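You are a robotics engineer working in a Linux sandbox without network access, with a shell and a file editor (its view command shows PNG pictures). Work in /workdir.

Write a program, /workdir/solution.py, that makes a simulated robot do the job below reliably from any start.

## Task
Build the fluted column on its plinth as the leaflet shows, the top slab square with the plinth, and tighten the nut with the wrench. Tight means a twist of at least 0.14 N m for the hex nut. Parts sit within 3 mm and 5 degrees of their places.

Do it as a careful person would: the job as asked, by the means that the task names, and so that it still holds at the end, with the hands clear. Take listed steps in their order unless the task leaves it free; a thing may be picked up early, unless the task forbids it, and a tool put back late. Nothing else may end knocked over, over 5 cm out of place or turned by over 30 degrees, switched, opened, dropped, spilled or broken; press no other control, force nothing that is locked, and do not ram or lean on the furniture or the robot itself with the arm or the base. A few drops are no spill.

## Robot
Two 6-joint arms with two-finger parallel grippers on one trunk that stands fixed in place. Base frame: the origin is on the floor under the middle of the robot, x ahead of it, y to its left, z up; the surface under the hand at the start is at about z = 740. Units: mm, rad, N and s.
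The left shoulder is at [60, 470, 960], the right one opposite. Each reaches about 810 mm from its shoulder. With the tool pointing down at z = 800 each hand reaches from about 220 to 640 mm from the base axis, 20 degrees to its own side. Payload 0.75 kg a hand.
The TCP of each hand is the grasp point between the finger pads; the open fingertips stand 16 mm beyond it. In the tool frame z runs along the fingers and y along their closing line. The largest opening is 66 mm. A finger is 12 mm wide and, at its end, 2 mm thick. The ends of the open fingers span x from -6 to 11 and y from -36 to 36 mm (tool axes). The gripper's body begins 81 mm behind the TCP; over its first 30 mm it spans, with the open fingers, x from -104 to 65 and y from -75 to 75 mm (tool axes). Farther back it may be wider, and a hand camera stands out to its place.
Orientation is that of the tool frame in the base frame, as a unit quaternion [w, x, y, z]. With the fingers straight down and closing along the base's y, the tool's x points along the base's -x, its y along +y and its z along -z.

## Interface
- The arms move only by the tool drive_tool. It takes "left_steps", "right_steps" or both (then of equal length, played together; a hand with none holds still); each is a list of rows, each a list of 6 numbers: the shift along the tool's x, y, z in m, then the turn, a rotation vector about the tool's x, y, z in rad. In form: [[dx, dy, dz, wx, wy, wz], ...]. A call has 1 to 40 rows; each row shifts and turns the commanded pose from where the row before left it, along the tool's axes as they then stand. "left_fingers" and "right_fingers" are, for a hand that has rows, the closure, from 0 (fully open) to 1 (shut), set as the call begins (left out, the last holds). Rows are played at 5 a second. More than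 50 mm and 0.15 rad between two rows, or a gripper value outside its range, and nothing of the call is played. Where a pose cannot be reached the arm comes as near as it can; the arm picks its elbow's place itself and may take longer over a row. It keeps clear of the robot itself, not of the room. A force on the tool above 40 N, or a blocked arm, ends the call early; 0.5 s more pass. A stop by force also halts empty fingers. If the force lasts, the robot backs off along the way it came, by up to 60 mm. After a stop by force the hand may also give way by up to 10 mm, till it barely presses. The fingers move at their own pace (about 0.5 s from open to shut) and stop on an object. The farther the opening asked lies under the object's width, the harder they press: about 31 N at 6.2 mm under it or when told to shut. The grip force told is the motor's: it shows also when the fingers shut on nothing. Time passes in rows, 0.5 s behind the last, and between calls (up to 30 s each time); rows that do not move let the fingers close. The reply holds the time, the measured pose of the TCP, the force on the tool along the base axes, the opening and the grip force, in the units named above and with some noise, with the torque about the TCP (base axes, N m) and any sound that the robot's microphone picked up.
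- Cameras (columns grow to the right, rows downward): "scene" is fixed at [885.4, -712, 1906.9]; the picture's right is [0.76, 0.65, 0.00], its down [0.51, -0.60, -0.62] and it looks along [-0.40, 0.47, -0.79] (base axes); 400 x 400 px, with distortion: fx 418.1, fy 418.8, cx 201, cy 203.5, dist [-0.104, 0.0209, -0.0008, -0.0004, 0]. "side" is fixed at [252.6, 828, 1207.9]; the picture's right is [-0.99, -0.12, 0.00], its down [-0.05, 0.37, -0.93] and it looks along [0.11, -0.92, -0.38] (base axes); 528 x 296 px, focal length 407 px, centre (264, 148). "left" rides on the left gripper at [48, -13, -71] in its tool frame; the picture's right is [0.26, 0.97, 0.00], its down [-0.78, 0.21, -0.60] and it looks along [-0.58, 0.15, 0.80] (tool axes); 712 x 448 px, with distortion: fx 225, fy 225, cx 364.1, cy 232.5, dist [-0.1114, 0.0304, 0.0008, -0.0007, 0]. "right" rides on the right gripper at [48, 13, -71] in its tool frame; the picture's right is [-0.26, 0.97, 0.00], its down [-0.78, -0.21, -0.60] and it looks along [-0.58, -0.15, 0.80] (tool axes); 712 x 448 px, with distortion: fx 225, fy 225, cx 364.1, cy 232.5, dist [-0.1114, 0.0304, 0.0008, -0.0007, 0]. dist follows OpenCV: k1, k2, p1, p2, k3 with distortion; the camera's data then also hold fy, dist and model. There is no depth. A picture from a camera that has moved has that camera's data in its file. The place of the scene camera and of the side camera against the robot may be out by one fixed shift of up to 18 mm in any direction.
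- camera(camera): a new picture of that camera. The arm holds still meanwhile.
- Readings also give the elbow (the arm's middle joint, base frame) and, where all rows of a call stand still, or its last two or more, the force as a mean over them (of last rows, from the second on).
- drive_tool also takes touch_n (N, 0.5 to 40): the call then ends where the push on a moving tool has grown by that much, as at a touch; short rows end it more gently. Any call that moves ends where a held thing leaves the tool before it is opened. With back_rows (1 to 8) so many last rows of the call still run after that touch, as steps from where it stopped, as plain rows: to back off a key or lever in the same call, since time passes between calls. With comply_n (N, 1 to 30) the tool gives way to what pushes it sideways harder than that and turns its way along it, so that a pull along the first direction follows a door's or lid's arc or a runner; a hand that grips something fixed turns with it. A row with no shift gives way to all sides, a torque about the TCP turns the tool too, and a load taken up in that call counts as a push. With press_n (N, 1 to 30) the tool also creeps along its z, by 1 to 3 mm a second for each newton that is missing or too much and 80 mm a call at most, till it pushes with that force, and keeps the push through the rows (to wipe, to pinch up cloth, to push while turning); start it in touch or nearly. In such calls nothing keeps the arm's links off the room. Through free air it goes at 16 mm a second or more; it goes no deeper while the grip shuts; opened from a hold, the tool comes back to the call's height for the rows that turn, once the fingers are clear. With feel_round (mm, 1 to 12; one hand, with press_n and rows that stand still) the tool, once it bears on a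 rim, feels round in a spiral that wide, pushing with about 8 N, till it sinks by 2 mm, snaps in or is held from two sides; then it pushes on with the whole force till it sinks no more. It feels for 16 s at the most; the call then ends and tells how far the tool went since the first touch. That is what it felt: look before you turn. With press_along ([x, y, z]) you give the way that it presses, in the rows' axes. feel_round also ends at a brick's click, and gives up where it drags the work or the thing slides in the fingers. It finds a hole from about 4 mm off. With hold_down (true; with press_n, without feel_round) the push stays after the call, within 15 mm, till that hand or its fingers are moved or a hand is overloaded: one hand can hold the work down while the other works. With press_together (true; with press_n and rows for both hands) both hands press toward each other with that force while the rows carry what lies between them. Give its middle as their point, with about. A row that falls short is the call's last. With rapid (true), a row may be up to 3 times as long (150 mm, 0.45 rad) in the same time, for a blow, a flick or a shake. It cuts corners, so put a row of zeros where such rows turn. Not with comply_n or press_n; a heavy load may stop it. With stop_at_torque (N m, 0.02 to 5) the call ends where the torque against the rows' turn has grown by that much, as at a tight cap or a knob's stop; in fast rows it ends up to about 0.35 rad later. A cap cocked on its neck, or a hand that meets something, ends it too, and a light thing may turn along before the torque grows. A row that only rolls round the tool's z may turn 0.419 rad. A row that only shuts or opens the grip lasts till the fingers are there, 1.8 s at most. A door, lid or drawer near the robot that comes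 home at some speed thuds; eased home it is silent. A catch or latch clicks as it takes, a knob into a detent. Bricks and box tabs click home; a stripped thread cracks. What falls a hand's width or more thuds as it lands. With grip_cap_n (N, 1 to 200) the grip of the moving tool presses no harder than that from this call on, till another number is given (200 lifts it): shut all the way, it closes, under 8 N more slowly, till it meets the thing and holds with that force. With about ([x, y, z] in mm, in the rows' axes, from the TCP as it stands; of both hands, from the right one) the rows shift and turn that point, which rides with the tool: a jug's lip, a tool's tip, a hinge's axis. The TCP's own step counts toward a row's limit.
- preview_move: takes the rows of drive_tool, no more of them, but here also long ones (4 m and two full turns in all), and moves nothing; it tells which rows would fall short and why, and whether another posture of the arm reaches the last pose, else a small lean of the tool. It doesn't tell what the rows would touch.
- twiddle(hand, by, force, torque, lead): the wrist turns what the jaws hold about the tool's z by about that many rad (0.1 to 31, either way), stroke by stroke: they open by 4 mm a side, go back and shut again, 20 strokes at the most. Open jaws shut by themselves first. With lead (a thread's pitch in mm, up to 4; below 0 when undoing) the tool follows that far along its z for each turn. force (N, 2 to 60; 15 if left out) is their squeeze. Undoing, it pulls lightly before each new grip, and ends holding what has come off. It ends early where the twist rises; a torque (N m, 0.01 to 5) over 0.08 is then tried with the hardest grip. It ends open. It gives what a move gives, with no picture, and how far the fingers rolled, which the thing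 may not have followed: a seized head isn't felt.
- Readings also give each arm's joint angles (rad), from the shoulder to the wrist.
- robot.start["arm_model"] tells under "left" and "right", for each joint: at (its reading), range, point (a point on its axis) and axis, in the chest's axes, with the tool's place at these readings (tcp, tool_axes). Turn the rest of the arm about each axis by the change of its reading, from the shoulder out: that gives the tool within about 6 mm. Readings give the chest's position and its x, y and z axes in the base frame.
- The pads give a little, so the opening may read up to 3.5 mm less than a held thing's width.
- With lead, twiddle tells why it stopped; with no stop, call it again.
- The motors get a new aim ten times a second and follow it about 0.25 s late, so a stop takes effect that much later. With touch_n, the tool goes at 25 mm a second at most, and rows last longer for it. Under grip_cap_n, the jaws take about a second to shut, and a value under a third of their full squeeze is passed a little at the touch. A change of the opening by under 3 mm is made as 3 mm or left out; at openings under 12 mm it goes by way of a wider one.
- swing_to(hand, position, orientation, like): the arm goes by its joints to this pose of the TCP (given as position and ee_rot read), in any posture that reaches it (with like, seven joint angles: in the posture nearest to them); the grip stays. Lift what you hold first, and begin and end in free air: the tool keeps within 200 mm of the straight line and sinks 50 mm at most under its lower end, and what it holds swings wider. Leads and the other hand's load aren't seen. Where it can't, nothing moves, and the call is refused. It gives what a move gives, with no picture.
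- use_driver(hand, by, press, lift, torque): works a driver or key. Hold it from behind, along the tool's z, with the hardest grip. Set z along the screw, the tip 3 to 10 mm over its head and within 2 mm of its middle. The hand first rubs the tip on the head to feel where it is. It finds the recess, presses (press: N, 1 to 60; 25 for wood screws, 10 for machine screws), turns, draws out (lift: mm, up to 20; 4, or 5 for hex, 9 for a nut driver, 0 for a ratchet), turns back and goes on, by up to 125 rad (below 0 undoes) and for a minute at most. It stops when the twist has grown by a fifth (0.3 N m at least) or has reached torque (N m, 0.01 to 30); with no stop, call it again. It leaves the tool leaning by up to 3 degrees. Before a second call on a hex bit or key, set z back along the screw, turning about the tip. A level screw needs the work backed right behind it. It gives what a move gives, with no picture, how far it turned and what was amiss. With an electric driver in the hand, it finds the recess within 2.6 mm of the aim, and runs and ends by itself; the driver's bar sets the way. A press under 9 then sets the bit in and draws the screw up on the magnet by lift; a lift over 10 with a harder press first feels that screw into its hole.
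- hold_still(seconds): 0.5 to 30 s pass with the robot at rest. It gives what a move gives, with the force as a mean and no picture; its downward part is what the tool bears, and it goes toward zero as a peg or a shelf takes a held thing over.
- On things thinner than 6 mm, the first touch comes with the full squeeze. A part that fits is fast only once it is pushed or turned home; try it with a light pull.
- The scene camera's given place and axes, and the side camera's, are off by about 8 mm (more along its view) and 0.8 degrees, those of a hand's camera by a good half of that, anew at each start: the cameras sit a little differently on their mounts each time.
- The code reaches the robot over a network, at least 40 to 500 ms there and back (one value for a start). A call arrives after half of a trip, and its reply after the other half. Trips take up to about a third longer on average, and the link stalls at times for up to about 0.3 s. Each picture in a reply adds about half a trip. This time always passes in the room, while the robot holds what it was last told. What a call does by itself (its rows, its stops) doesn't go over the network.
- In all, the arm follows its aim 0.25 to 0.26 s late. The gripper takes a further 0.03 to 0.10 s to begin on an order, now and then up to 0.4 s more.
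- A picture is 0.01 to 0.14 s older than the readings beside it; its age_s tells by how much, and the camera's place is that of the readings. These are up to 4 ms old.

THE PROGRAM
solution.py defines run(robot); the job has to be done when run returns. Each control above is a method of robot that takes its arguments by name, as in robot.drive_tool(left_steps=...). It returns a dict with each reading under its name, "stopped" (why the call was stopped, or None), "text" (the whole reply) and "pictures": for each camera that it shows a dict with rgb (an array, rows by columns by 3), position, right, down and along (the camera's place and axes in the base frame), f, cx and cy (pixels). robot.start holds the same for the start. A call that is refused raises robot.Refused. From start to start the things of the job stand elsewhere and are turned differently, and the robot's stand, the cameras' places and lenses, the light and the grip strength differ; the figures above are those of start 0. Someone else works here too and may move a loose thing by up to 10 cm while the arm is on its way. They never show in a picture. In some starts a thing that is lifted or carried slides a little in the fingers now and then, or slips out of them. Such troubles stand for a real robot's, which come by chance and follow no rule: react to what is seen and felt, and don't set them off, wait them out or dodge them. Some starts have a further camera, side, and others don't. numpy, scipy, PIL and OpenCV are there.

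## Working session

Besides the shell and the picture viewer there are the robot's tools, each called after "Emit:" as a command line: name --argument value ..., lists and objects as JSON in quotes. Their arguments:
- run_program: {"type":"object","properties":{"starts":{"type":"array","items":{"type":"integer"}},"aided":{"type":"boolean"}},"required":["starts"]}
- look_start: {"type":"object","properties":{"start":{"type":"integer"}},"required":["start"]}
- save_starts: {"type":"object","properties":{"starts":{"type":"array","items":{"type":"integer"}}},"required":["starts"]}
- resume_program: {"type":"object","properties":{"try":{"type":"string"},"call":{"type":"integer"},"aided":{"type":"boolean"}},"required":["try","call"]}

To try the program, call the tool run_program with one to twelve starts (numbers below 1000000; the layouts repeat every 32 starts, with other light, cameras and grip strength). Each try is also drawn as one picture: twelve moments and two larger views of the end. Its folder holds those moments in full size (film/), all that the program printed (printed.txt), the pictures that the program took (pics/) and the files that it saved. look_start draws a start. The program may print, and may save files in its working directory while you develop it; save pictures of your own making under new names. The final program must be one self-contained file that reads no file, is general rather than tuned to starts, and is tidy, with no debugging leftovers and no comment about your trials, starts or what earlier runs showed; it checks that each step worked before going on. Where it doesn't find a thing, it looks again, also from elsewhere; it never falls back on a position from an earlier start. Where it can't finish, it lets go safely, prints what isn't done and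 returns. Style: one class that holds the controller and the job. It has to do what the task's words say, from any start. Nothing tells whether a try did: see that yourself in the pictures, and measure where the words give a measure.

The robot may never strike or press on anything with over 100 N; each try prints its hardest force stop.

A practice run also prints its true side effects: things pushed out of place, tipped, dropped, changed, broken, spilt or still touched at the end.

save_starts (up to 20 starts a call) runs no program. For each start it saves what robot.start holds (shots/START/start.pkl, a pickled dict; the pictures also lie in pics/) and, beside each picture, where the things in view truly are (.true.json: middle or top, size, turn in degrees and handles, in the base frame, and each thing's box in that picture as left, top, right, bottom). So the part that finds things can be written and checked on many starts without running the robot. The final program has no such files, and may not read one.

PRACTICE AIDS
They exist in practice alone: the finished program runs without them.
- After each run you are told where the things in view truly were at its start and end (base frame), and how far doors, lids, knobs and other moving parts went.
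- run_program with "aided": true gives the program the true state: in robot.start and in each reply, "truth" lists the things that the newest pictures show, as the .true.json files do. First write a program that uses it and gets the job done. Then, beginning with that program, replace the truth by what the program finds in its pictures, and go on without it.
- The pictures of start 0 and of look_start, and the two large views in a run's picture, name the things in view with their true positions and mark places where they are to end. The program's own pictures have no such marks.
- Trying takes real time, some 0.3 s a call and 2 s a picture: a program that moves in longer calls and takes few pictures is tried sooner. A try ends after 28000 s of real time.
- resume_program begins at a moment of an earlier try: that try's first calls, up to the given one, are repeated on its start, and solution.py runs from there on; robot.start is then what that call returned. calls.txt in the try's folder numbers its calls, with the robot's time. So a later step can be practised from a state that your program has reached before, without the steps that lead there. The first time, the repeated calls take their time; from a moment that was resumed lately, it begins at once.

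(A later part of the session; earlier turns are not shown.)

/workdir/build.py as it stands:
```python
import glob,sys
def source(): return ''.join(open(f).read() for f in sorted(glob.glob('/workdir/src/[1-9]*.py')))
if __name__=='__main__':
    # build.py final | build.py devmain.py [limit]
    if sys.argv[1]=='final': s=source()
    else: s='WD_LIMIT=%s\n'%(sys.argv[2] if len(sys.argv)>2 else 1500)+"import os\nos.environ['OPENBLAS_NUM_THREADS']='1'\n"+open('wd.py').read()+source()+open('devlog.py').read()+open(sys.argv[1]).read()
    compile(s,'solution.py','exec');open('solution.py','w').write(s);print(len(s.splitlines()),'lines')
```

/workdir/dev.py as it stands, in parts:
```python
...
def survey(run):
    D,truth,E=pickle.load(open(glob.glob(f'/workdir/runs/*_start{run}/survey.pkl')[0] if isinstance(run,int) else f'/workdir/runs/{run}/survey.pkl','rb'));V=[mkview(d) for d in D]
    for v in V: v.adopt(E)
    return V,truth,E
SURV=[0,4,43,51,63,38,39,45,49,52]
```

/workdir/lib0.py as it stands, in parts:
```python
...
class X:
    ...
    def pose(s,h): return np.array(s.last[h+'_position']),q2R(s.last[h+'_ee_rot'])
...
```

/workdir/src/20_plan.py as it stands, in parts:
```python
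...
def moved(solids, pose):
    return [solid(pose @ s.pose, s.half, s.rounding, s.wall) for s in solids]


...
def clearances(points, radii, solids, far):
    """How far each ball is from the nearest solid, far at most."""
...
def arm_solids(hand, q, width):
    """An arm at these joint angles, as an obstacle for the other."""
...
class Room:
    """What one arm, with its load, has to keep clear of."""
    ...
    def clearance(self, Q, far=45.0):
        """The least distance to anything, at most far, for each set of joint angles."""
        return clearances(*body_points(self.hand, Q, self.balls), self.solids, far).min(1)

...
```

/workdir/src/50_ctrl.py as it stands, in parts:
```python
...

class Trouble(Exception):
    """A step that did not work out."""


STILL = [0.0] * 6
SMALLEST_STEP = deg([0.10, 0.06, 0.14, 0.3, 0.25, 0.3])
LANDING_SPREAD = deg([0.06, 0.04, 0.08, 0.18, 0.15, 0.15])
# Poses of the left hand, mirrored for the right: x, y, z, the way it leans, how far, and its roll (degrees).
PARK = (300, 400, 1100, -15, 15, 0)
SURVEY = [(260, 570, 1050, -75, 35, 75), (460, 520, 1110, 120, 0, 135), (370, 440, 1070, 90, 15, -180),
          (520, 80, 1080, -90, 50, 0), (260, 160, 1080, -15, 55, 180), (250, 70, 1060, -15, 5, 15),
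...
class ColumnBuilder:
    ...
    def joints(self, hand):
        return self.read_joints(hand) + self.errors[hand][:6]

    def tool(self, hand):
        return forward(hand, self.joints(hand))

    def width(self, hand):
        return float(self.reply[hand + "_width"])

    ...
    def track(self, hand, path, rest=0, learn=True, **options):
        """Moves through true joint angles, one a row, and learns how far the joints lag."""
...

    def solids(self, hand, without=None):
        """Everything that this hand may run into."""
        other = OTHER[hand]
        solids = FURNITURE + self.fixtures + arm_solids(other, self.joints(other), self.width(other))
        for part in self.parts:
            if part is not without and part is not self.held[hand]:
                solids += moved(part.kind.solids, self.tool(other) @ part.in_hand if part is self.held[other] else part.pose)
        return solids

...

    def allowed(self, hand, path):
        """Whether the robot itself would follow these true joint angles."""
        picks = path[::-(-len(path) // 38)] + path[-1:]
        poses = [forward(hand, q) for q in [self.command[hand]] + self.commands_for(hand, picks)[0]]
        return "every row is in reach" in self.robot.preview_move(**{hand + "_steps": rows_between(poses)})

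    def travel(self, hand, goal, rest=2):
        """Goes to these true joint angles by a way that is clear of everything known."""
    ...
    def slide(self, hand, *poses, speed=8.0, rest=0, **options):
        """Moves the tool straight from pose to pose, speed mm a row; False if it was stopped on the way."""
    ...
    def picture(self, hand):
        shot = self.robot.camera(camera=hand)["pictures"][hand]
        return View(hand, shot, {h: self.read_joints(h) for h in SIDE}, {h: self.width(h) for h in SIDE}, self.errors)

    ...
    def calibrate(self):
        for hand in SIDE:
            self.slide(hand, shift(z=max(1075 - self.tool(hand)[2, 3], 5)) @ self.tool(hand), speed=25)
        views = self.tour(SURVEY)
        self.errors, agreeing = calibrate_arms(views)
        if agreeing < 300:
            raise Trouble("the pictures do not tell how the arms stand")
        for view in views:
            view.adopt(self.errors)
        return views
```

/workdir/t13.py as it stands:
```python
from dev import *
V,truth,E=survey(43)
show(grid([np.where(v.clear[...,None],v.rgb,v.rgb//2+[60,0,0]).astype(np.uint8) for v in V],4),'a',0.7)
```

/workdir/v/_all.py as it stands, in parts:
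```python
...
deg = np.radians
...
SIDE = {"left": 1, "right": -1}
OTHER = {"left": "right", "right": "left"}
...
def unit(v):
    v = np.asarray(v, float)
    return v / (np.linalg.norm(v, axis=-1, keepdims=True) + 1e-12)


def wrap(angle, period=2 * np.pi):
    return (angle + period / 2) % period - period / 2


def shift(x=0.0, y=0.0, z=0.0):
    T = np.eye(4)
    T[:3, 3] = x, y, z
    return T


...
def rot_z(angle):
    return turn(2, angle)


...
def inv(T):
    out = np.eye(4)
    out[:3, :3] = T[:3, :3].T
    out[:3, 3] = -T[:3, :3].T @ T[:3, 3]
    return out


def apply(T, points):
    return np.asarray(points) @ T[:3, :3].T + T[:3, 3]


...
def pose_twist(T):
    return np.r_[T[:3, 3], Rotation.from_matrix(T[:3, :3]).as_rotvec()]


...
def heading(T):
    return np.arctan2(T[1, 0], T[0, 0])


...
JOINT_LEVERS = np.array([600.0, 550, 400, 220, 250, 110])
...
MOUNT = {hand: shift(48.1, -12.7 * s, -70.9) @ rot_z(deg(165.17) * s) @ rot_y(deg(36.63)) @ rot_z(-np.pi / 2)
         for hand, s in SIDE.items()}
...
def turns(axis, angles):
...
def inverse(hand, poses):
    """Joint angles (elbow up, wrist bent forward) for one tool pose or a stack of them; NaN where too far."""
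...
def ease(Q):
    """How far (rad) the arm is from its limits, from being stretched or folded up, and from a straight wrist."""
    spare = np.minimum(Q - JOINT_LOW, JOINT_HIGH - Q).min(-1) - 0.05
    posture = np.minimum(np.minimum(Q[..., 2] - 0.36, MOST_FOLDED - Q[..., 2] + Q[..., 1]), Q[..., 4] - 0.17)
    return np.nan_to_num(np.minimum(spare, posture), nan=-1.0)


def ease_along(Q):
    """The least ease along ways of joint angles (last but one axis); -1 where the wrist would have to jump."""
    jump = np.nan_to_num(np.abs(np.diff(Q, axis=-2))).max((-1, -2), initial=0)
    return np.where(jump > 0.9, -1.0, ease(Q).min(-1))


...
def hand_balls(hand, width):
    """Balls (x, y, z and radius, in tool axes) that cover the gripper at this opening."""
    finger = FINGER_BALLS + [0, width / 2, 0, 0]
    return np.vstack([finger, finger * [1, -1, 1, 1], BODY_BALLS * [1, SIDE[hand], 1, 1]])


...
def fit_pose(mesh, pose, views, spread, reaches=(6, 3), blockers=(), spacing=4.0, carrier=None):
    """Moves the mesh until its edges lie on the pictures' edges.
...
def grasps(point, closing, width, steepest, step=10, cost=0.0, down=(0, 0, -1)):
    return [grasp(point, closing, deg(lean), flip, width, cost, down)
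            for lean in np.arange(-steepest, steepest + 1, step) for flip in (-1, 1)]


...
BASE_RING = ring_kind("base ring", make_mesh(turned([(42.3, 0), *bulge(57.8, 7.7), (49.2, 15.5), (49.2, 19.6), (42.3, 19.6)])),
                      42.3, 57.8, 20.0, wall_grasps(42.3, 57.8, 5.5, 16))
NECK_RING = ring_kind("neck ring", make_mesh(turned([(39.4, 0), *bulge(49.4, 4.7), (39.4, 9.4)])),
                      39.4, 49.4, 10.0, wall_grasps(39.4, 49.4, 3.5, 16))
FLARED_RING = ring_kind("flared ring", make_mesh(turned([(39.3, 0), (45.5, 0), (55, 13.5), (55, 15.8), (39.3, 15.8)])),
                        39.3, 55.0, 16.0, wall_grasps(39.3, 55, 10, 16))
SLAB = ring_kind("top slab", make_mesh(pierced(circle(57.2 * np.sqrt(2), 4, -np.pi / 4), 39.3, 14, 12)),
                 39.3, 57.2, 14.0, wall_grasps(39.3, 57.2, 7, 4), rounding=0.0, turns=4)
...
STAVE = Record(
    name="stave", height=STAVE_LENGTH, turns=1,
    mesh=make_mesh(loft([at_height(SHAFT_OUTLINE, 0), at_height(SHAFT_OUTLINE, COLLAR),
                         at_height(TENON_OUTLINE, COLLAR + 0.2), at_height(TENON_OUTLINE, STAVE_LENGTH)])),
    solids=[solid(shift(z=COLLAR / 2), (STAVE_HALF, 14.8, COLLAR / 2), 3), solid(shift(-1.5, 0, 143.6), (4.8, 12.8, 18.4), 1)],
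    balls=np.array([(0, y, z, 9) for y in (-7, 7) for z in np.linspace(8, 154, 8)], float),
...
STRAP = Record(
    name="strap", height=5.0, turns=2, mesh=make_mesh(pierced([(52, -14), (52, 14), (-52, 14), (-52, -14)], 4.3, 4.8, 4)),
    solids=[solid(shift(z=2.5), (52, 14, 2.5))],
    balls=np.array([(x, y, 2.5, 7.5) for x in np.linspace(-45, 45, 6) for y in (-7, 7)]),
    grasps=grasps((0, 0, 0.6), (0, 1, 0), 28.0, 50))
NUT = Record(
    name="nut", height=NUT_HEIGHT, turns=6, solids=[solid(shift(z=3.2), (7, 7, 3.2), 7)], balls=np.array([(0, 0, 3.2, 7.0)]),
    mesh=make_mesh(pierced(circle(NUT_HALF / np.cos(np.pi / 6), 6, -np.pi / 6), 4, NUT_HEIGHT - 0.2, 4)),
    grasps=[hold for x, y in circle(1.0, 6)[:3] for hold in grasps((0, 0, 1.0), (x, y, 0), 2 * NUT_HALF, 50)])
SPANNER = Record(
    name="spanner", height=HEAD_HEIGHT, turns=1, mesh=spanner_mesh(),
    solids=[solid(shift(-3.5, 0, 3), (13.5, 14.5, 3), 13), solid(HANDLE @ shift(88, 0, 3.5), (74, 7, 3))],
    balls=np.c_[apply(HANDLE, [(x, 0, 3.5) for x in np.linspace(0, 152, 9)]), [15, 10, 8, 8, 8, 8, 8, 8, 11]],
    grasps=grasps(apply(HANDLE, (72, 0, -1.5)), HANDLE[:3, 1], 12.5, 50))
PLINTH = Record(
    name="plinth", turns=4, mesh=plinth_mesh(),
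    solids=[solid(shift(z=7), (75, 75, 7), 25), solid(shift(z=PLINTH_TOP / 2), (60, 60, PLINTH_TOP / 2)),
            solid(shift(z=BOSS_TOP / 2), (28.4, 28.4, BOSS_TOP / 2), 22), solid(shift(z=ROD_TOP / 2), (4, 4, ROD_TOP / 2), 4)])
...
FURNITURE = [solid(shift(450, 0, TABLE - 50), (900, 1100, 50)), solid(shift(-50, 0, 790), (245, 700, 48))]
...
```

View /workdir/v/a.png

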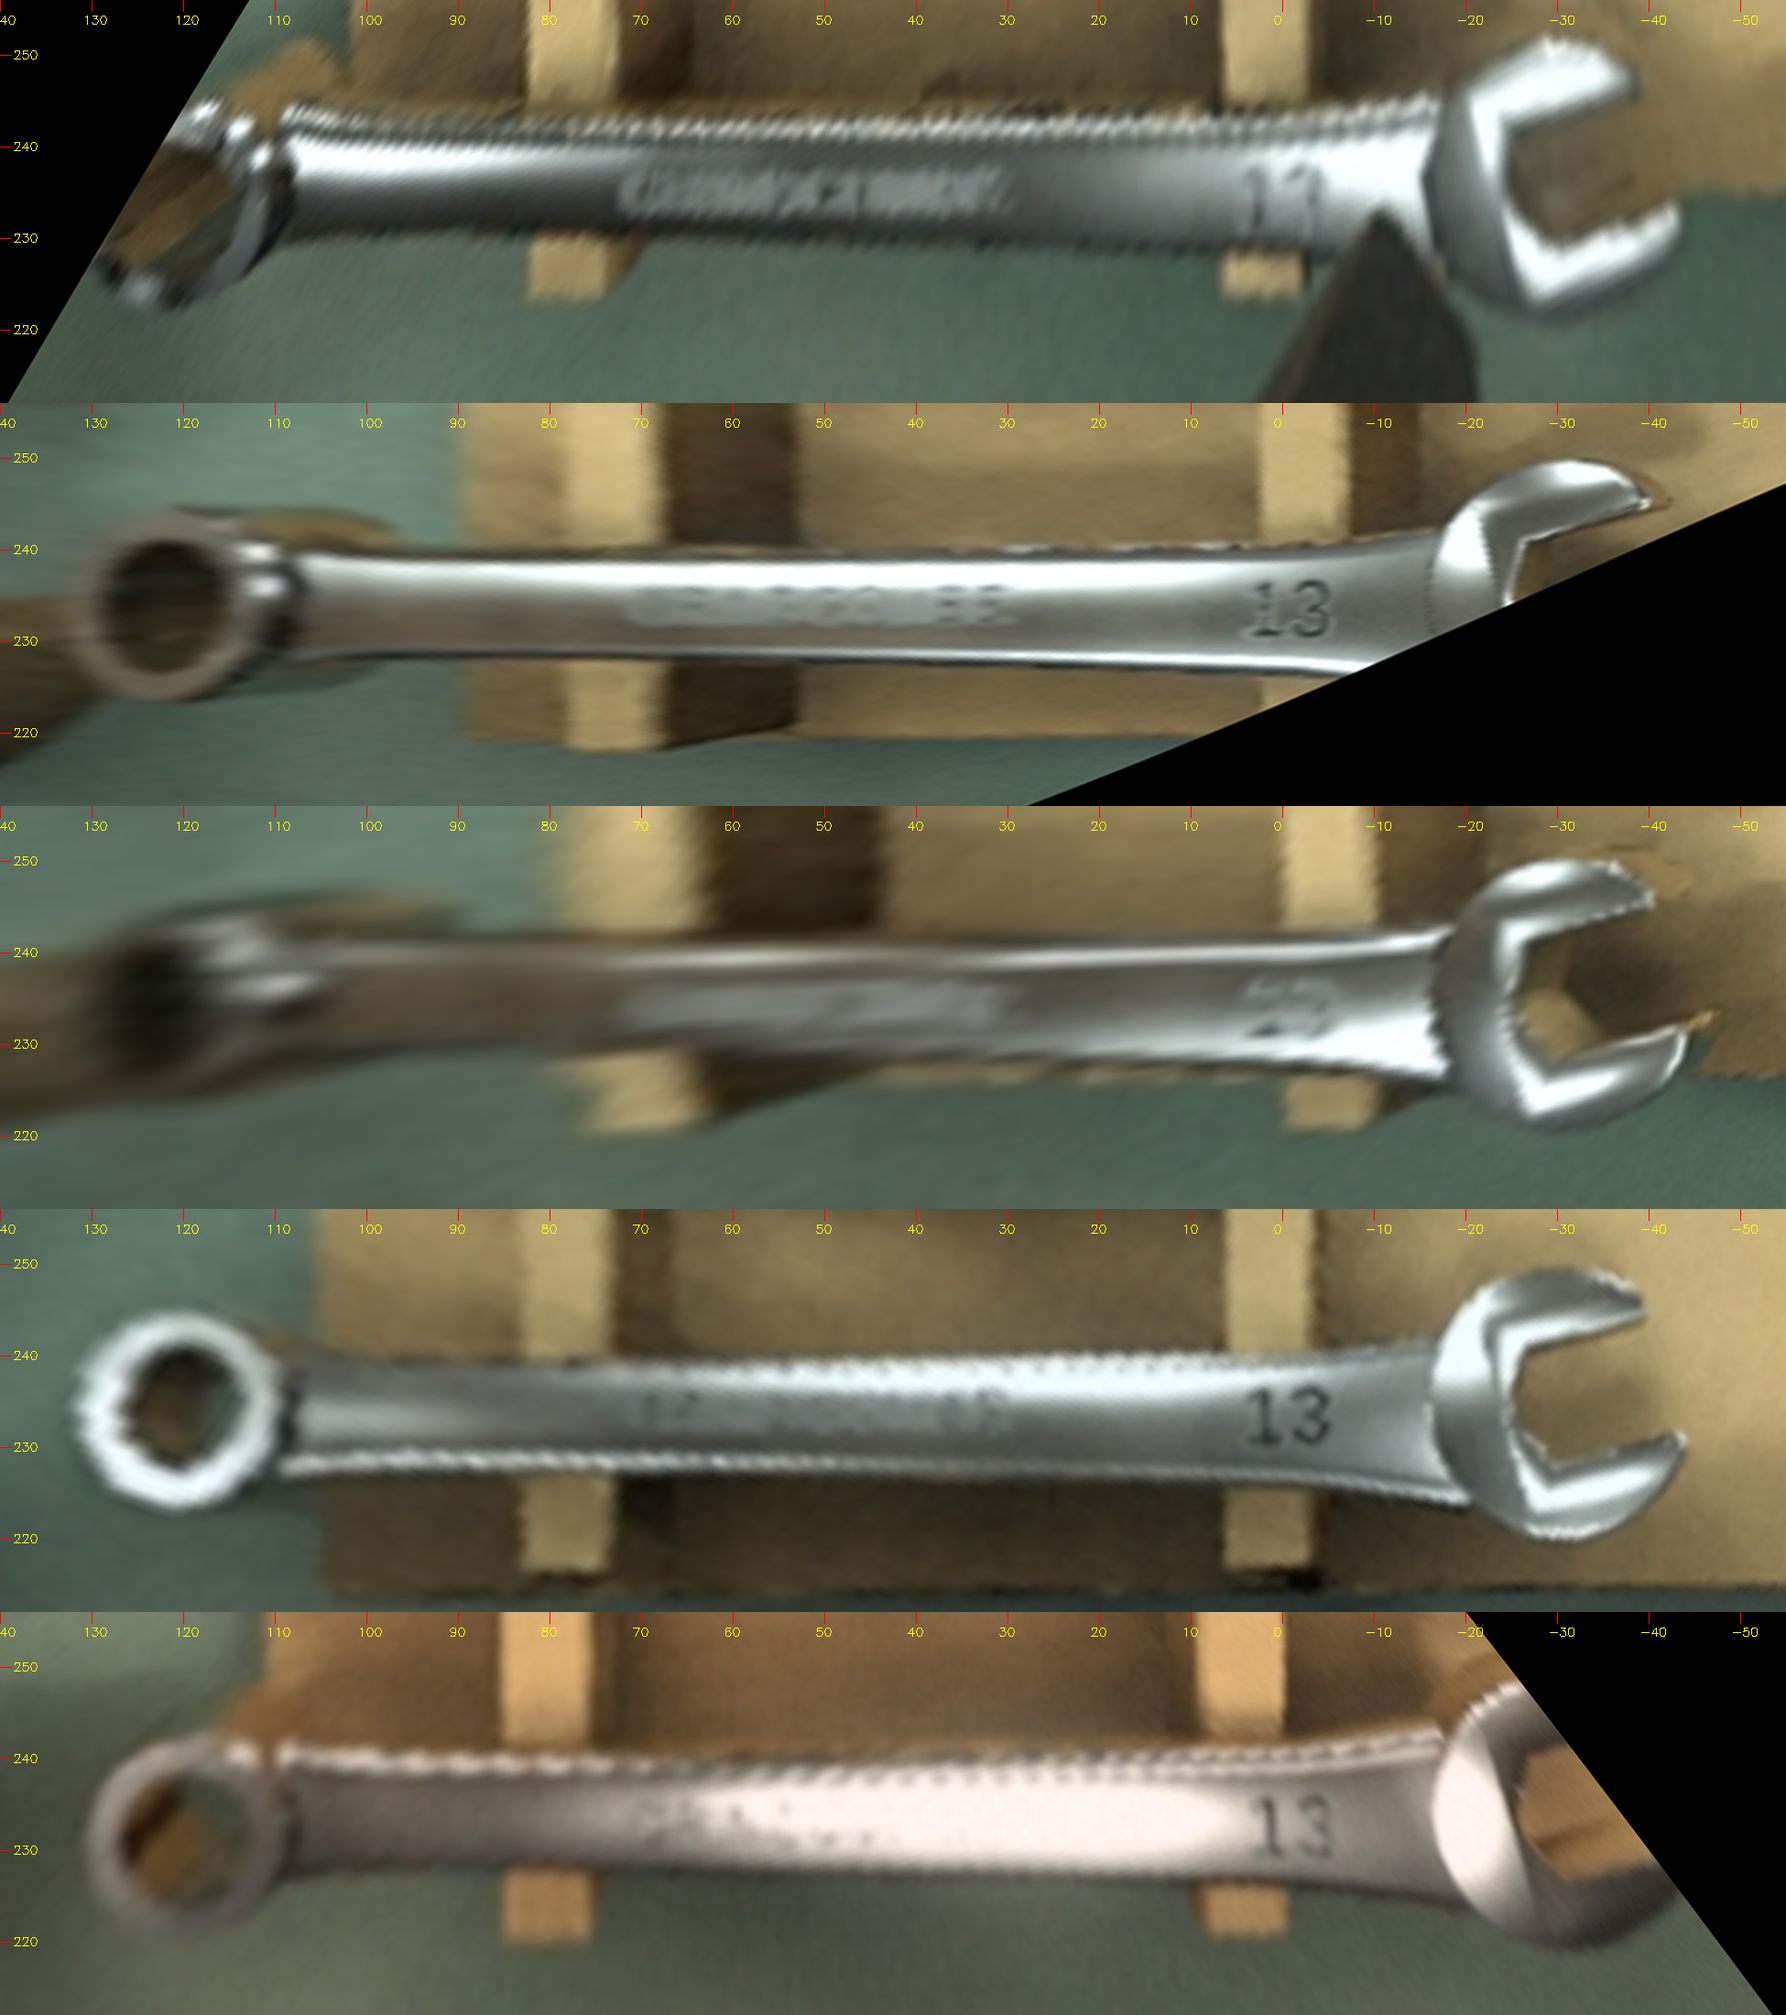

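```bash
cd /workdir && for d in runs/008* runs/009*; do echo $d $(stat -c %y $d/solution.py | cut -c12-19) $(ls $d/pics | head -1) $(stat -c %y $d/pics/$(ls $d/pics | head -1) | cut -c12-19) $(stat -c %y $d/survey.pkl 2>/dev/null| cut -c12-19) $(stat -c %y $d/film.png | cut -c12-19); done; sed -i 's/SURV=.*/SURV=[0,4,51,63,38,39,45,52]/' dev.py; sed -i 's/survey(43)/survey(51)/' t13.py; python3 t13.py; python3 -c "
import pickle
for i in range(32):
    s=pickle.load(open(f'/workdir/shots/{i}/start.pkl','rb'));print(i,[int(x) for x in s['left_position']],[int(x) for x in s['right_position']],end=' | ')
"
```

```text
runs/008_start0 12:32:03 000_left.json 00:00:00 12:35:21 00:00:00
runs/008_start4 12:32:02 000_left.json 00:00:00 12:34:55 00:00:00
runs/009_start38 12:36:50 000_left.json 00:00:00 12:41:04 00:00:00
runs/009_start39 12:38:02 000_left.json 00:00:00 12:41:44 00:00:00
runs/009_start43 12:36:44 000_left.json 00:00:00 00:00:00
runs/009_start45 12:37:58 000_left.json 00:00:00 12:42:05 00:00:00
runs/009_start49 12:38:01 000_left.json 00:00:00 00:00:00
runs/009_start51 12:38:07 000_left.json 00:00:00 12:42:00 00:00:00
runs/009_start52 12:36:49 000_left.json 00:00:00 12:40:48 00:00:00
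runs/009_start63 12:36:50 000_left.json 00:00:00 12:41:28 00:00:00
0 [329, 129, 1013] [326, -135, 1019] | 1 [334, 377, 1049] [288, 21, 960] | 2 [315, 160, 1071] [404, -106, 961] | 3 [442, 352, 992] [347, -62, 960] | 4 [337, 107, 1004] [365, -204, 1028] | 5 [288, 34, 1044] [349, -229, 1088] | 6 [315, 162, 1080] [276, -88, 1078] | 7 [333, 117, 1030] [376, -181, 992] | 8 [313, 167, 1074] [331, -125, 1037] | 9 [311, 168, 1092] [322, -145, 1007] | 10 [323, 144, 1042] [405, -177, 961] | 11 [348, 232, 1089] [280, -73, 1070] | 12 [373, 188, 989] [336, -108, 995] | 13 [370, 194, 1022] [327, -134, 1045] | 14 [348, 291, 1000] [287, -37, 1039] | 15 [432, 270, 1019] [283, -57, 1066] | 16 [340, 98, 1019] [265, -116, 1067] | 17 [449, 397, 1033] [350, -47, 960] | 18 [362, 300, 1055] [351, -42, 960] | 19 [356, 218, 1034] [285, -48, 1045] | 20 [361, 675, 1061] [419, -279, 994] | 21 [347, 233, 1042] [347, -63, 960] | 22 [338, 245, 1029] [351, -40, 961] | 23 [365, 204, 1016] [332, -121, 1018] | 24 [325, 387, 1023] [353, 4, 959] | 25 [357, 218, 1058] [341, -90, 984] | 26 [351, 226, 1029] [336, -110, 1049] | 27 [309, 172, 1071] [274, -91, 1067] | 28 [302, 185, 1087] [288, -29, 1052] | 29 [328, 134, 1003] [318, -153, 1040] | 30 [322, 145, 1005] [342, -92, 1011] | 31 [369, 195, 1034] [337, -108, 995] | 
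```

View /workdir/v/a.png

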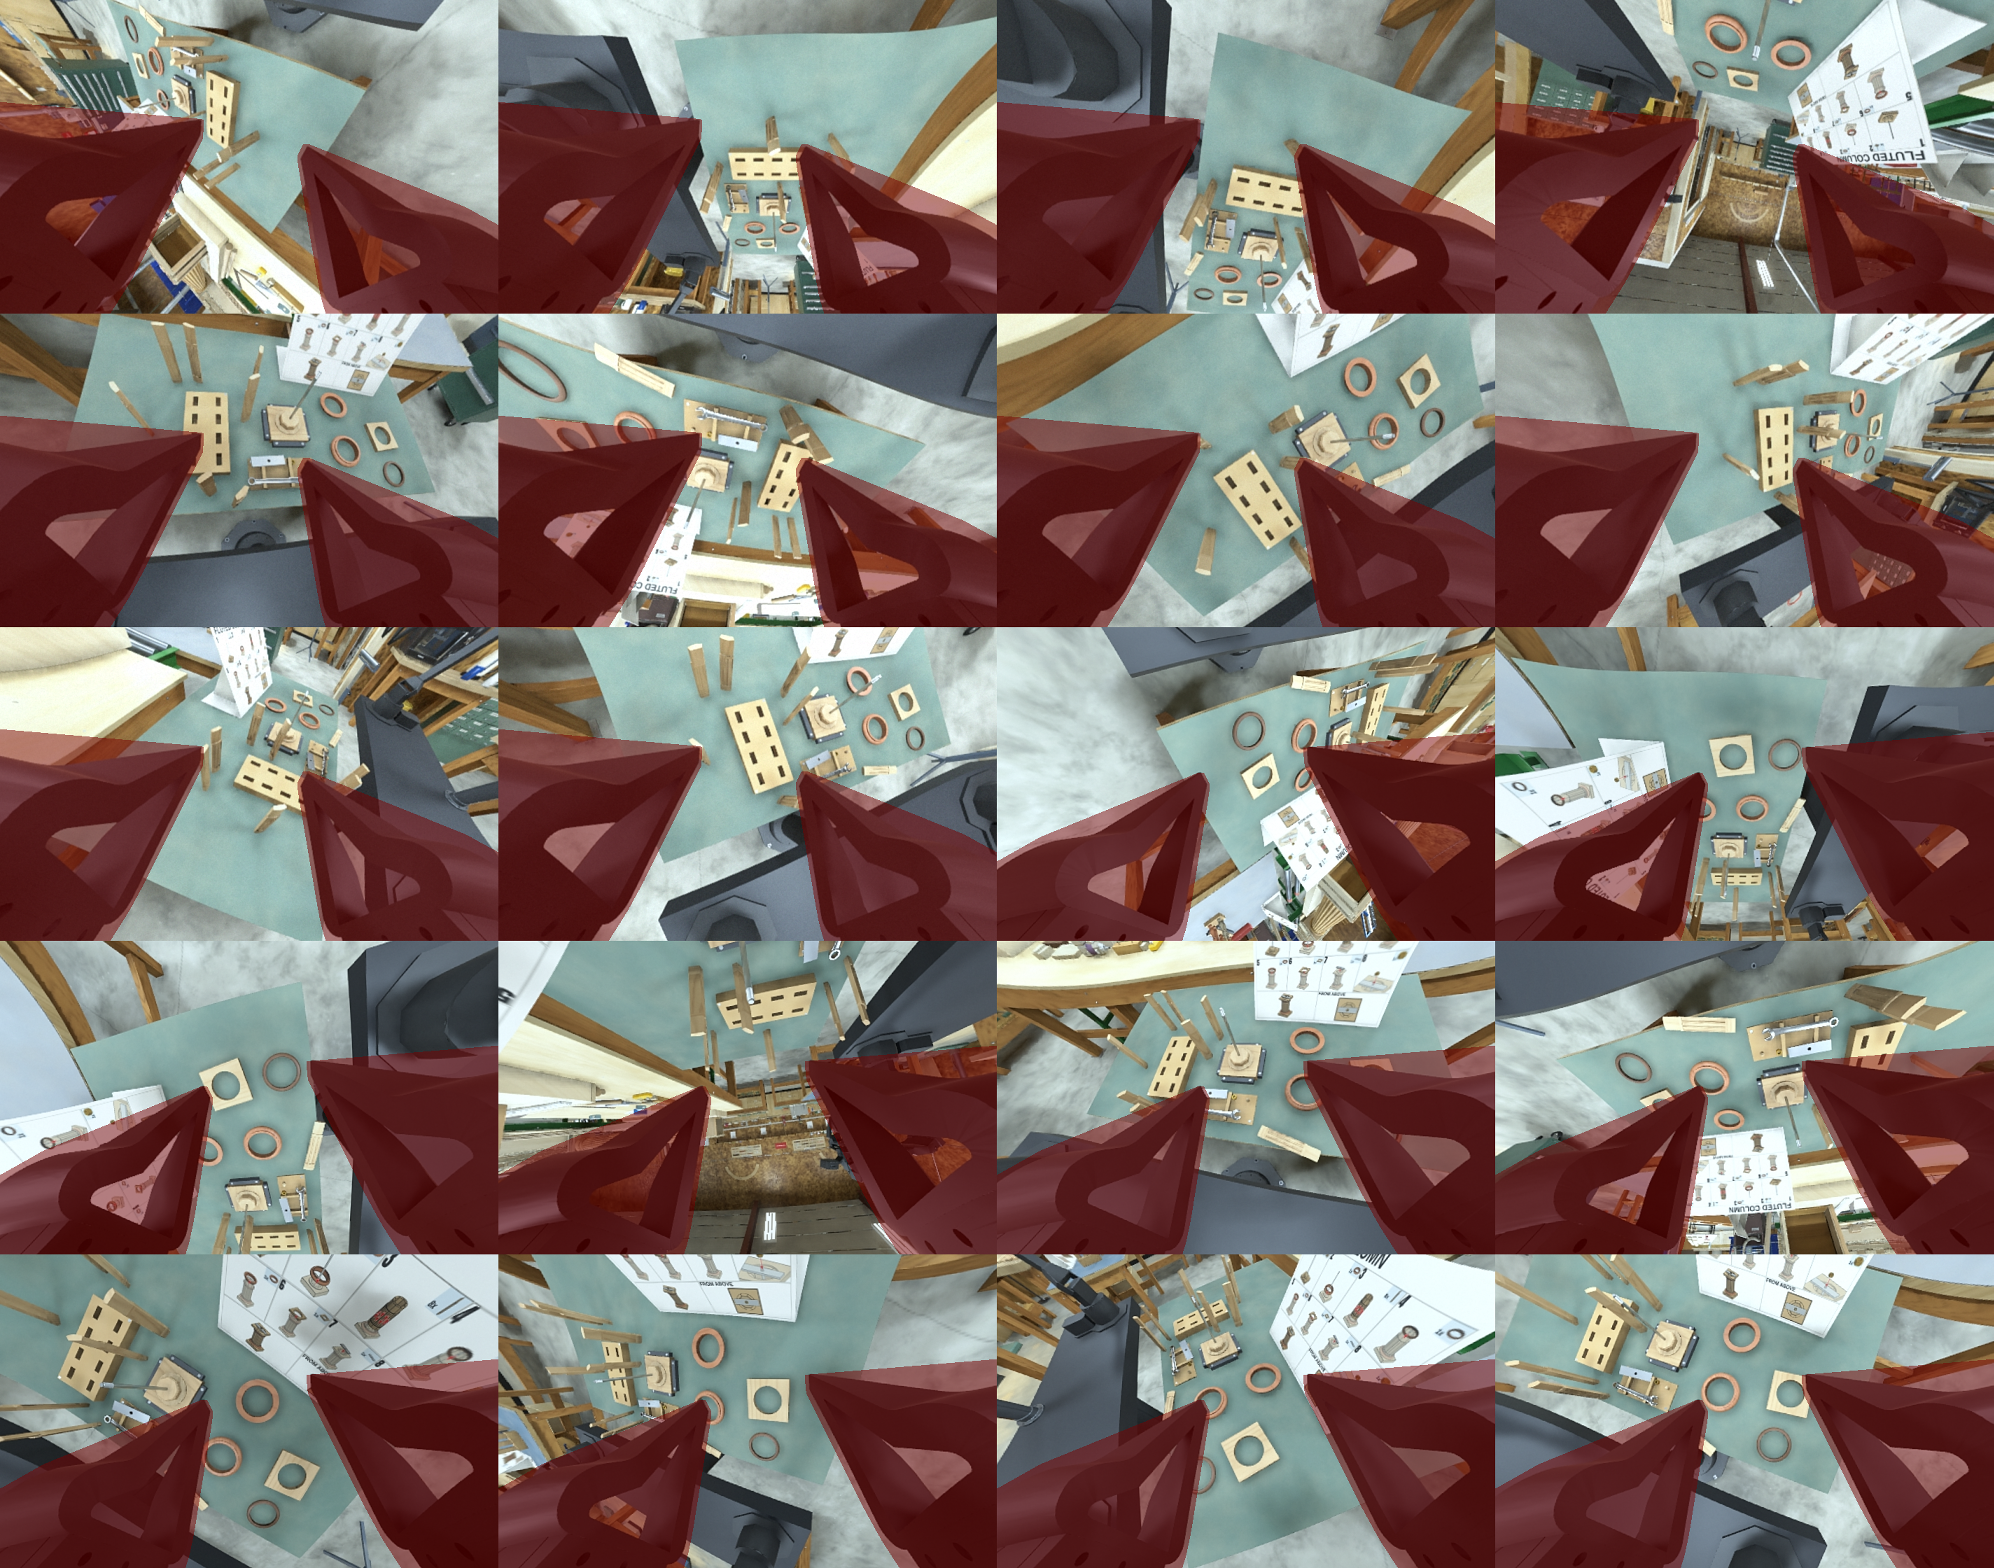

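```bash
cd /workdir
cat >> src/20_plan.py <<'E'


BACK_OFF = 42.0


class Station:
    """One hand taking a part from a place, or bringing it there along a way; rates each grasp of the part."""

    def __init__(self, hand, kind, way, solids, play):
        self.hand, self.kind, self.way, self.solids, self.play = hand, kind, way, solids, play
        tools = np.array(way) @ np.array([hold.tool for hold in kind.grasps])[:, None]
        self.Q = inverse(hand, np.concatenate([tools] + [tools[:, -1:] @ shift(z=-BACK_OFF * k / 3) for k in (1, 2, 3)], 1))
        spare = ease_along(self.Q)
        self.bound = np.where(spare > 0.01, 0.25 / (np.abs(spare) + 0.03), np.inf)
        self.costs = {}

    def cost(self, k):
        if k not in self.costs:
            balls = hand_balls(self.hand, self.kind.grasps[k].width + 2 * self.play)
            room = Room(self.hand, balls, self.solids).clearance(self.Q[k], 25).min()
            self.costs[k] = self.bound[k] + 4 / (room + 0.5) if room > 0.3 else np.inf
        return self.costs[k]


def best_carry(takes, puts, patience=250):
    """The cheapest way to carry a part from one of these stations to one of those, in one grasp; None if none."""
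    pairs = [(take, put) for take in takes for put in puts if take.hand == put.hand]
    own = np.array([hold.cost for hold in takes[0].kind.grasps])
    bounds = np.array([take.bound + put.bound + own for take, put in pairs])
    best, tried = None, 0
    for index in np.argsort(bounds, axis=None):
        pair, k = divmod(index, len(own))
        if bounds[pair, k] + 0.3 >= (best.cost if best else np.inf) or tried > patience:
            break
        take, put = pairs[pair]
        if take.cost(k) < np.inf:
            cost, tried = take.cost(k) + put.cost(k) + own[k], tried + 1
            if cost < (best.cost if best else np.inf):
                best = Record(cost=cost, hand=take.hand, grasp=take.kind.grasps[k], way=put.way)
    return best
E
python3 - <<'E'
s=open('/workdir/src/50_ctrl.py').read()
a=s.index('    def solids(');b=s.index('    def allowed(')
s=s[:a]+'''    def standing(self, without=()):
        """The solids of everything that stands or lies about."""
        return FURNITURE + self.fixtures + [s for part in self.parts if part not in without and part not in self.held.values()
                                            for s in moved(part.kind.solids, part.pose)]

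    def room(self, hand):
        other, balls = OTHER[hand], hand_balls(hand, self.width(hand))
        solids = self.standing() + arm_solids(other, self.joints(other), self.width(other))
        load, other_load = self.held[hand], self.held[other]
        if load:
            balls = np.vstack([balls, np.c_[apply(load.in_hand, load.kind.balls[:, :3]), load.kind.balls[:, 3]]])
        if other_load:
            solids += moved(other_load.kind.solids, self.tool(other) @ other_load.in_hand)
        return Room(hand, balls, solids)

'''+s[b:]
s=s.replace('''            self.slide(hand, shift(z=max(1075 - self.tool(hand)[2, 3], 5)) @ self.tool(hand), speed=25)
''','''            q, rise = self.joints(hand), np.clip(1090 - self.tool(hand)[2, 3], 10, 150) / 520
            self.track(hand, list(np.linspace(q, q + np.array([0, -1.4, 0.9, 0, 0.2, 0]) * rise, 8)[1:]), learn=False)
''')
s+='''
    def vantage(self, hand, point, distance, elevation=(20, 60), way=None, keep_off=(), unlike=()):
        """Joint angles from which this hand's camera sees the point well; None if there are none.

        way: the favoured direction from the point to the camera; unlike: eyes whose directions add little."""
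        count, s = 1500, SIDE[hand]
        axes = turns(2, self.rng.uniform(0, 2 * np.pi, count)) @ turns(1, deg(90 + self.rng.uniform(*elevation, count)))
        sight = axes[:, :, 2]
        eyes = point - sight * distance * self.rng.uniform(0.9, 1.6, (count, 1))
        poses = np.tile(np.eye(4), (count, 1, 1))
        poses[:, :3, :3] = (axes @ turns(2, self.rng.uniform(-np.pi, np.pi, count)) @ turns(1, deg(17.0) * np.ones(count))
                            @ turns(0, self.rng.uniform(-0.3, 0.3, count) + 0.08 * s))
        poses[:, :3, 3] = eyes - poses[:, :3, :3] @ MOUNT[hand][:3, 3]
        Q = inverse(hand, poses)
        spare = ease(Q)
        cost = (np.where(spare > 0.08, 0.1 / (np.abs(spare) + 0.01), np.inf) + 1.5 * np.linalg.norm(eyes - point, axis=1) / distance
                + np.nan_to_num(np.abs(Q - self.joints(hand))) @ JOINT_LEVERS / 1500)
        if way is not None:
            cost += 1.5 * (sight @ unit(way))
        for eye in unlike:
            cost += 3 * np.maximum(sight @ unit(point - eye), 0) ** 4
        best = np.argsort(cost)[:250]
        best = best[np.isfinite(cost[best])]
        if not len(best):
            return None
        room = self.room(hand)
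        room.solids += list(keep_off)
        lines = point - sight[best, None] * np.linspace(24, distance * 0.8, 16)[:, None]
        cost = (cost[best] + np.where(room.clearance(Q[best], 31) > 30, 0, np.inf)
                + 3 * (clearances(lines, 0.0, room.solids, 5).min(1) < 3))
        return Q[best[cost.argmin()]] if np.isfinite(cost.min()) else None

    def look_at(self, hand, point, distance, **wishes):
        """Takes this hand to a vantage and a picture from there; None if it finds none."""
        for attempt in range(3):
            q = self.vantage(hand, np.array(point, float), distance * 1.25 ** attempt, **wishes)
            if q is not None:
                try:
                    self.travel(hand, q)
                    return self.picture(hand)
                except Trouble:
                    pass
        return None

    def blockers(self, without=()):
        return [(part.kind.mesh, part.pose) for part in self.parts if part not in without and part not in self.held.values()]
'''
s=s.replace('''class Trouble(Exception):
    """A step that did not work out."""
''','''class Trouble(Exception):
    """A step that did not work out."""


class Part:
    """A thing of the job: where it is, or how it sits in a hand; fitted is its place in the column, once it is there."""

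    def __init__(self, kind, pose):
        self.kind, self.pose, self.in_hand, self.fitted = kind, pose, None, None
''')
open('/workdir/src/50_ctrl.py','w').write(s)
E
cat > t14.py <<'E'
from dev import *
KIND={'fluted stave':STAVE,'base ring':BASE_RING,'thin neck ring':NECK_RING,'flared ring':FLARED_RING,'square top slab':SLAB,'steel strap':STRAP,'hex nut':NUT,'spanner':SPANNER,'column plinth':PLINTH}
for n in (0,4,45):
    V,truth,E=survey(n);t0=time.process_time();print(n)
    for t in sorted(truth,key=lambda t:t['name']!='column plinth'):
        k=KIND.get(t['name'])
        if not k or t['tilt']>3: continue
        T=shift(*t['centre'][:2],t['foot_top_z'][0])@rot_z(deg(t['yaw']))
        if k is PLINTH: T=T@rot_z(np.pi/2);G=np.eye(4)
        if k is SPANNER: T=T@shift(76.5,2,1)@rot_z(deg(13.8))
        f=fit_pose(k.mesh,G@T,V,[4,4,1.5,.003,.003,.1],(6,3,2) if k is PLINTH else (3,2))
        if k is PLINTH: G=f.pose@inv(T);print(pose_twist(inv(T)@f.pose)*[1,1,1,57,57,57])
        o=''
        if k is STAVE: o='flip %.2f'%fit_pose(k.mesh,f.pose@shift(.6)@rot_z(np.pi),V,[4,4,1.5,.003,.003,.1],(3,2)).score
        print('%-12s'%k.name,t['centre'],(inv(G)@f.pose-T)[:3,3],'%.1f'%np.degrees(wrap(heading(inv(G)@f.pose)-heading(T))),'score %.2f'%f.score,f.count,o)
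    print(time.process_time()-t0)
E
python3 t14.py
```

```text
0
[-0.77  2.81  0.72 -0.07 -0.05  0.29]
plinth       [415.0, -10.0, 845.0] [-0.  0.  0.] 0.0 score 0.59 3731 
stave        [342.0, 331.0, 821.0] [-0.56 -0.1  -0.35] -0.3 score 0.64 1001 flip 0.46
stave        [689.0, 142.0, 821.0] [-0.31  0.26 -0.72] 1.2 score 0.66 892 flip 0.47
stave        [610.0, 189.0, 821.0] [-0.13 -0.15 -0.69] 0.2 score 0.60 1077 flip 0.48
stave        [578.0, 0.0, 821.0] [-0.15  0.78 -1.05] -0.2 score 0.57 1209 flip 0.44
stave        [394.0, 120.0, 821.0] [-0.73  0.31 -0.44] 0.4 score 0.59 981 flip 0.46
stave        [589.0, 57.0, 821.0] [-0.48  0.15 -0.56] -0.0 score 0.51 1154 flip 0.42
stave        [524.0, 129.0, 821.0] [ 0.01  0.6  -1.01] -0.6 score 0.61 1067 flip 0.51
stave        [222.0, 185.0, 821.0] [-0.29  0.2  -0.02] 0.8 score 0.65 839 flip 0.47
base ring    [310.0, -182.0, 750.0] [-0.04 -0.1  -0.62] -0.2 score 0.66 1808 
neck ring    [266.0, -355.0, 745.0] [ 0.27 -0.19 -1.25] -1.1 score 0.78 907 
flared ring  [471.0, -191.0, 748.0] [-0.06  0.66 -1.19] -0.2 score 0.81 1437 
top slab     [460.0, -406.0, 747.0] [ 0.98  0.87 -1.58] -0.2 score 0.78 1566 
strap        [285.0, 40.0, 759.0] [-0.07  0.16 -0.35] -0.0 score 0.76 504 
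nut          [296.0, -43.0, 748.0] [-0.07  0.71 -1.45] -0.4 score 0.58 144 
spanner      [235.0, 40.0, 759.0] [-1.33  1.6   0.06] -1.0 score 0.55 717 
1.297045379
4
[-6.41 -3.11 -0.89 -0.13  0.16 -0.2 ]
plinth       [565.0, -60.0, 845.0] [0. 0. 0.] 0.0 score 0.60 4205 
stave        [526.0, 84.0, 821.0] [ 0.05 -0.88 -0.89] -0.6 score 0.60 1109 flip 0.52
stave        [418.0, 340.0, 821.0] [ 0.28 -0.33  0.02] 2.4 score 0.57 943 flip 0.51
stave        [425.0, 5.0, 826.0] [ 0.54  0.68 -1.17] 0.0 score 0.54 1062 flip 0.44
stave        [637.0, 103.0, 821.0] [-0.39 -0.19 -0.93] 0.3 score 0.54 953 flip 0.43
stave        [336.0, 15.0, 821.0] [ 0.57 -0.66 -0.55] -1.0 score 0.58 766 flip 0.46
stave        [635.0, 52.0, 821.0] [-0.42  0.35 -0.92] -0.2 score 0.50 1005 flip 0.46
stave        [547.0, 349.0, 821.0] [ 0.36 -1.42 -0.36] -0.2 score 0.57 943 flip 0.51
stave        [366.0, 127.0, 821.0] [ 0.77  0.25 -0.58] -1.7 score 0.54 988 flip 0.49
base ring    [414.0, -229.0, 750.0] [ 0.55  1.19 -0.51] 0.4 score 0.63 1807 
flared ring  [632.0, -233.0, 748.0] [ 0.05  0.59 -1.59] 0.1 score 0.81 1208 
top slab     [624.0, -417.0, 747.0] [-0.01  1.86 -2.2 ] -0.4 score 0.78 1436 
strap        [364.0, -306.0, 742.0] [ 0.62  1.41 -0.84] -0.4 score 0.60 678 
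nut          [427.0, -94.0, 748.0] [ 0.4  -0.88 -1.22] 1.6 score 0.50 166 
spanner      [385.0, -10.0, 759.0] [-0.56  0.77 -0.6 ] -0.8 score 0.52 906 
1.1546656460000002
45
[ 1.01 -0.94 -1.84  0.08  0.19 -0.17]
plinth       [465.0, 40.0, 845.0] [ 0. -0.  0.] 0.0 score 0.59 4054 
stave        [645.0, 225.0, 821.0] [-0.23  0.18 -1.59] 2.2 score 0.57 911 flip 0.47
stave        [455.0, 154.0, 821.0] [-0.93  0.34 -1.32] 0.5 score 0.63 977 flip 0.54
stave        [268.0, 354.0, 821.0] [ 0.06 -0.08 -1.8 ] 2.1 score 0.50 932 flip 0.38
stave        [589.0, 89.0, 821.0] [-0.86  0.57 -1.56] 0.8 score 0.54 1027 flip 0.44
stave        [263.0, 293.0, 821.0] [-0.04 -0.17 -1.46] -0.7 score 0.56 1082 flip 0.47
stave        [599.0, 140.0, 821.0] [ 0.06  0.46 -1.7 ] -0.7 score 0.57 986 flip 0.43
stave        [582.0, 21.0, 821.0] [-0.31 -0.78 -0.93] -0.2 score 0.57 1235 flip 0.42
stave        [501.0, 157.0, 821.0] [ 0.28  0.11 -1.51] 0.2 score 0.62 1043 flip 0.51
base ring    [332.0, -173.0, 750.0] [-0.24  0.33 -0.04] 0.2 score 0.65 1725 
neck ring    [338.0, -399.0, 745.0] [ 0.04 -0.45 -0.27] 0.1 score 0.75 1113 
flared ring  [481.0, -161.0, 748.0] [-0.37 -0.51 -0.43] -2.1 score 0.81 1432 
top slab     [510.0, -393.0, 747.0] [-0.28  0.63 -0.25] 0.2 score 0.76 1601 
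nut          [331.0, 16.0, 748.0] [-0.58  0.11 -1.58] -0.6 score 0.60 154 
spanner      [285.0, 90.0, 759.0] [-0.38  0.88  0.23] -0.7 score 0.64 917 
1.2561189709999998
```

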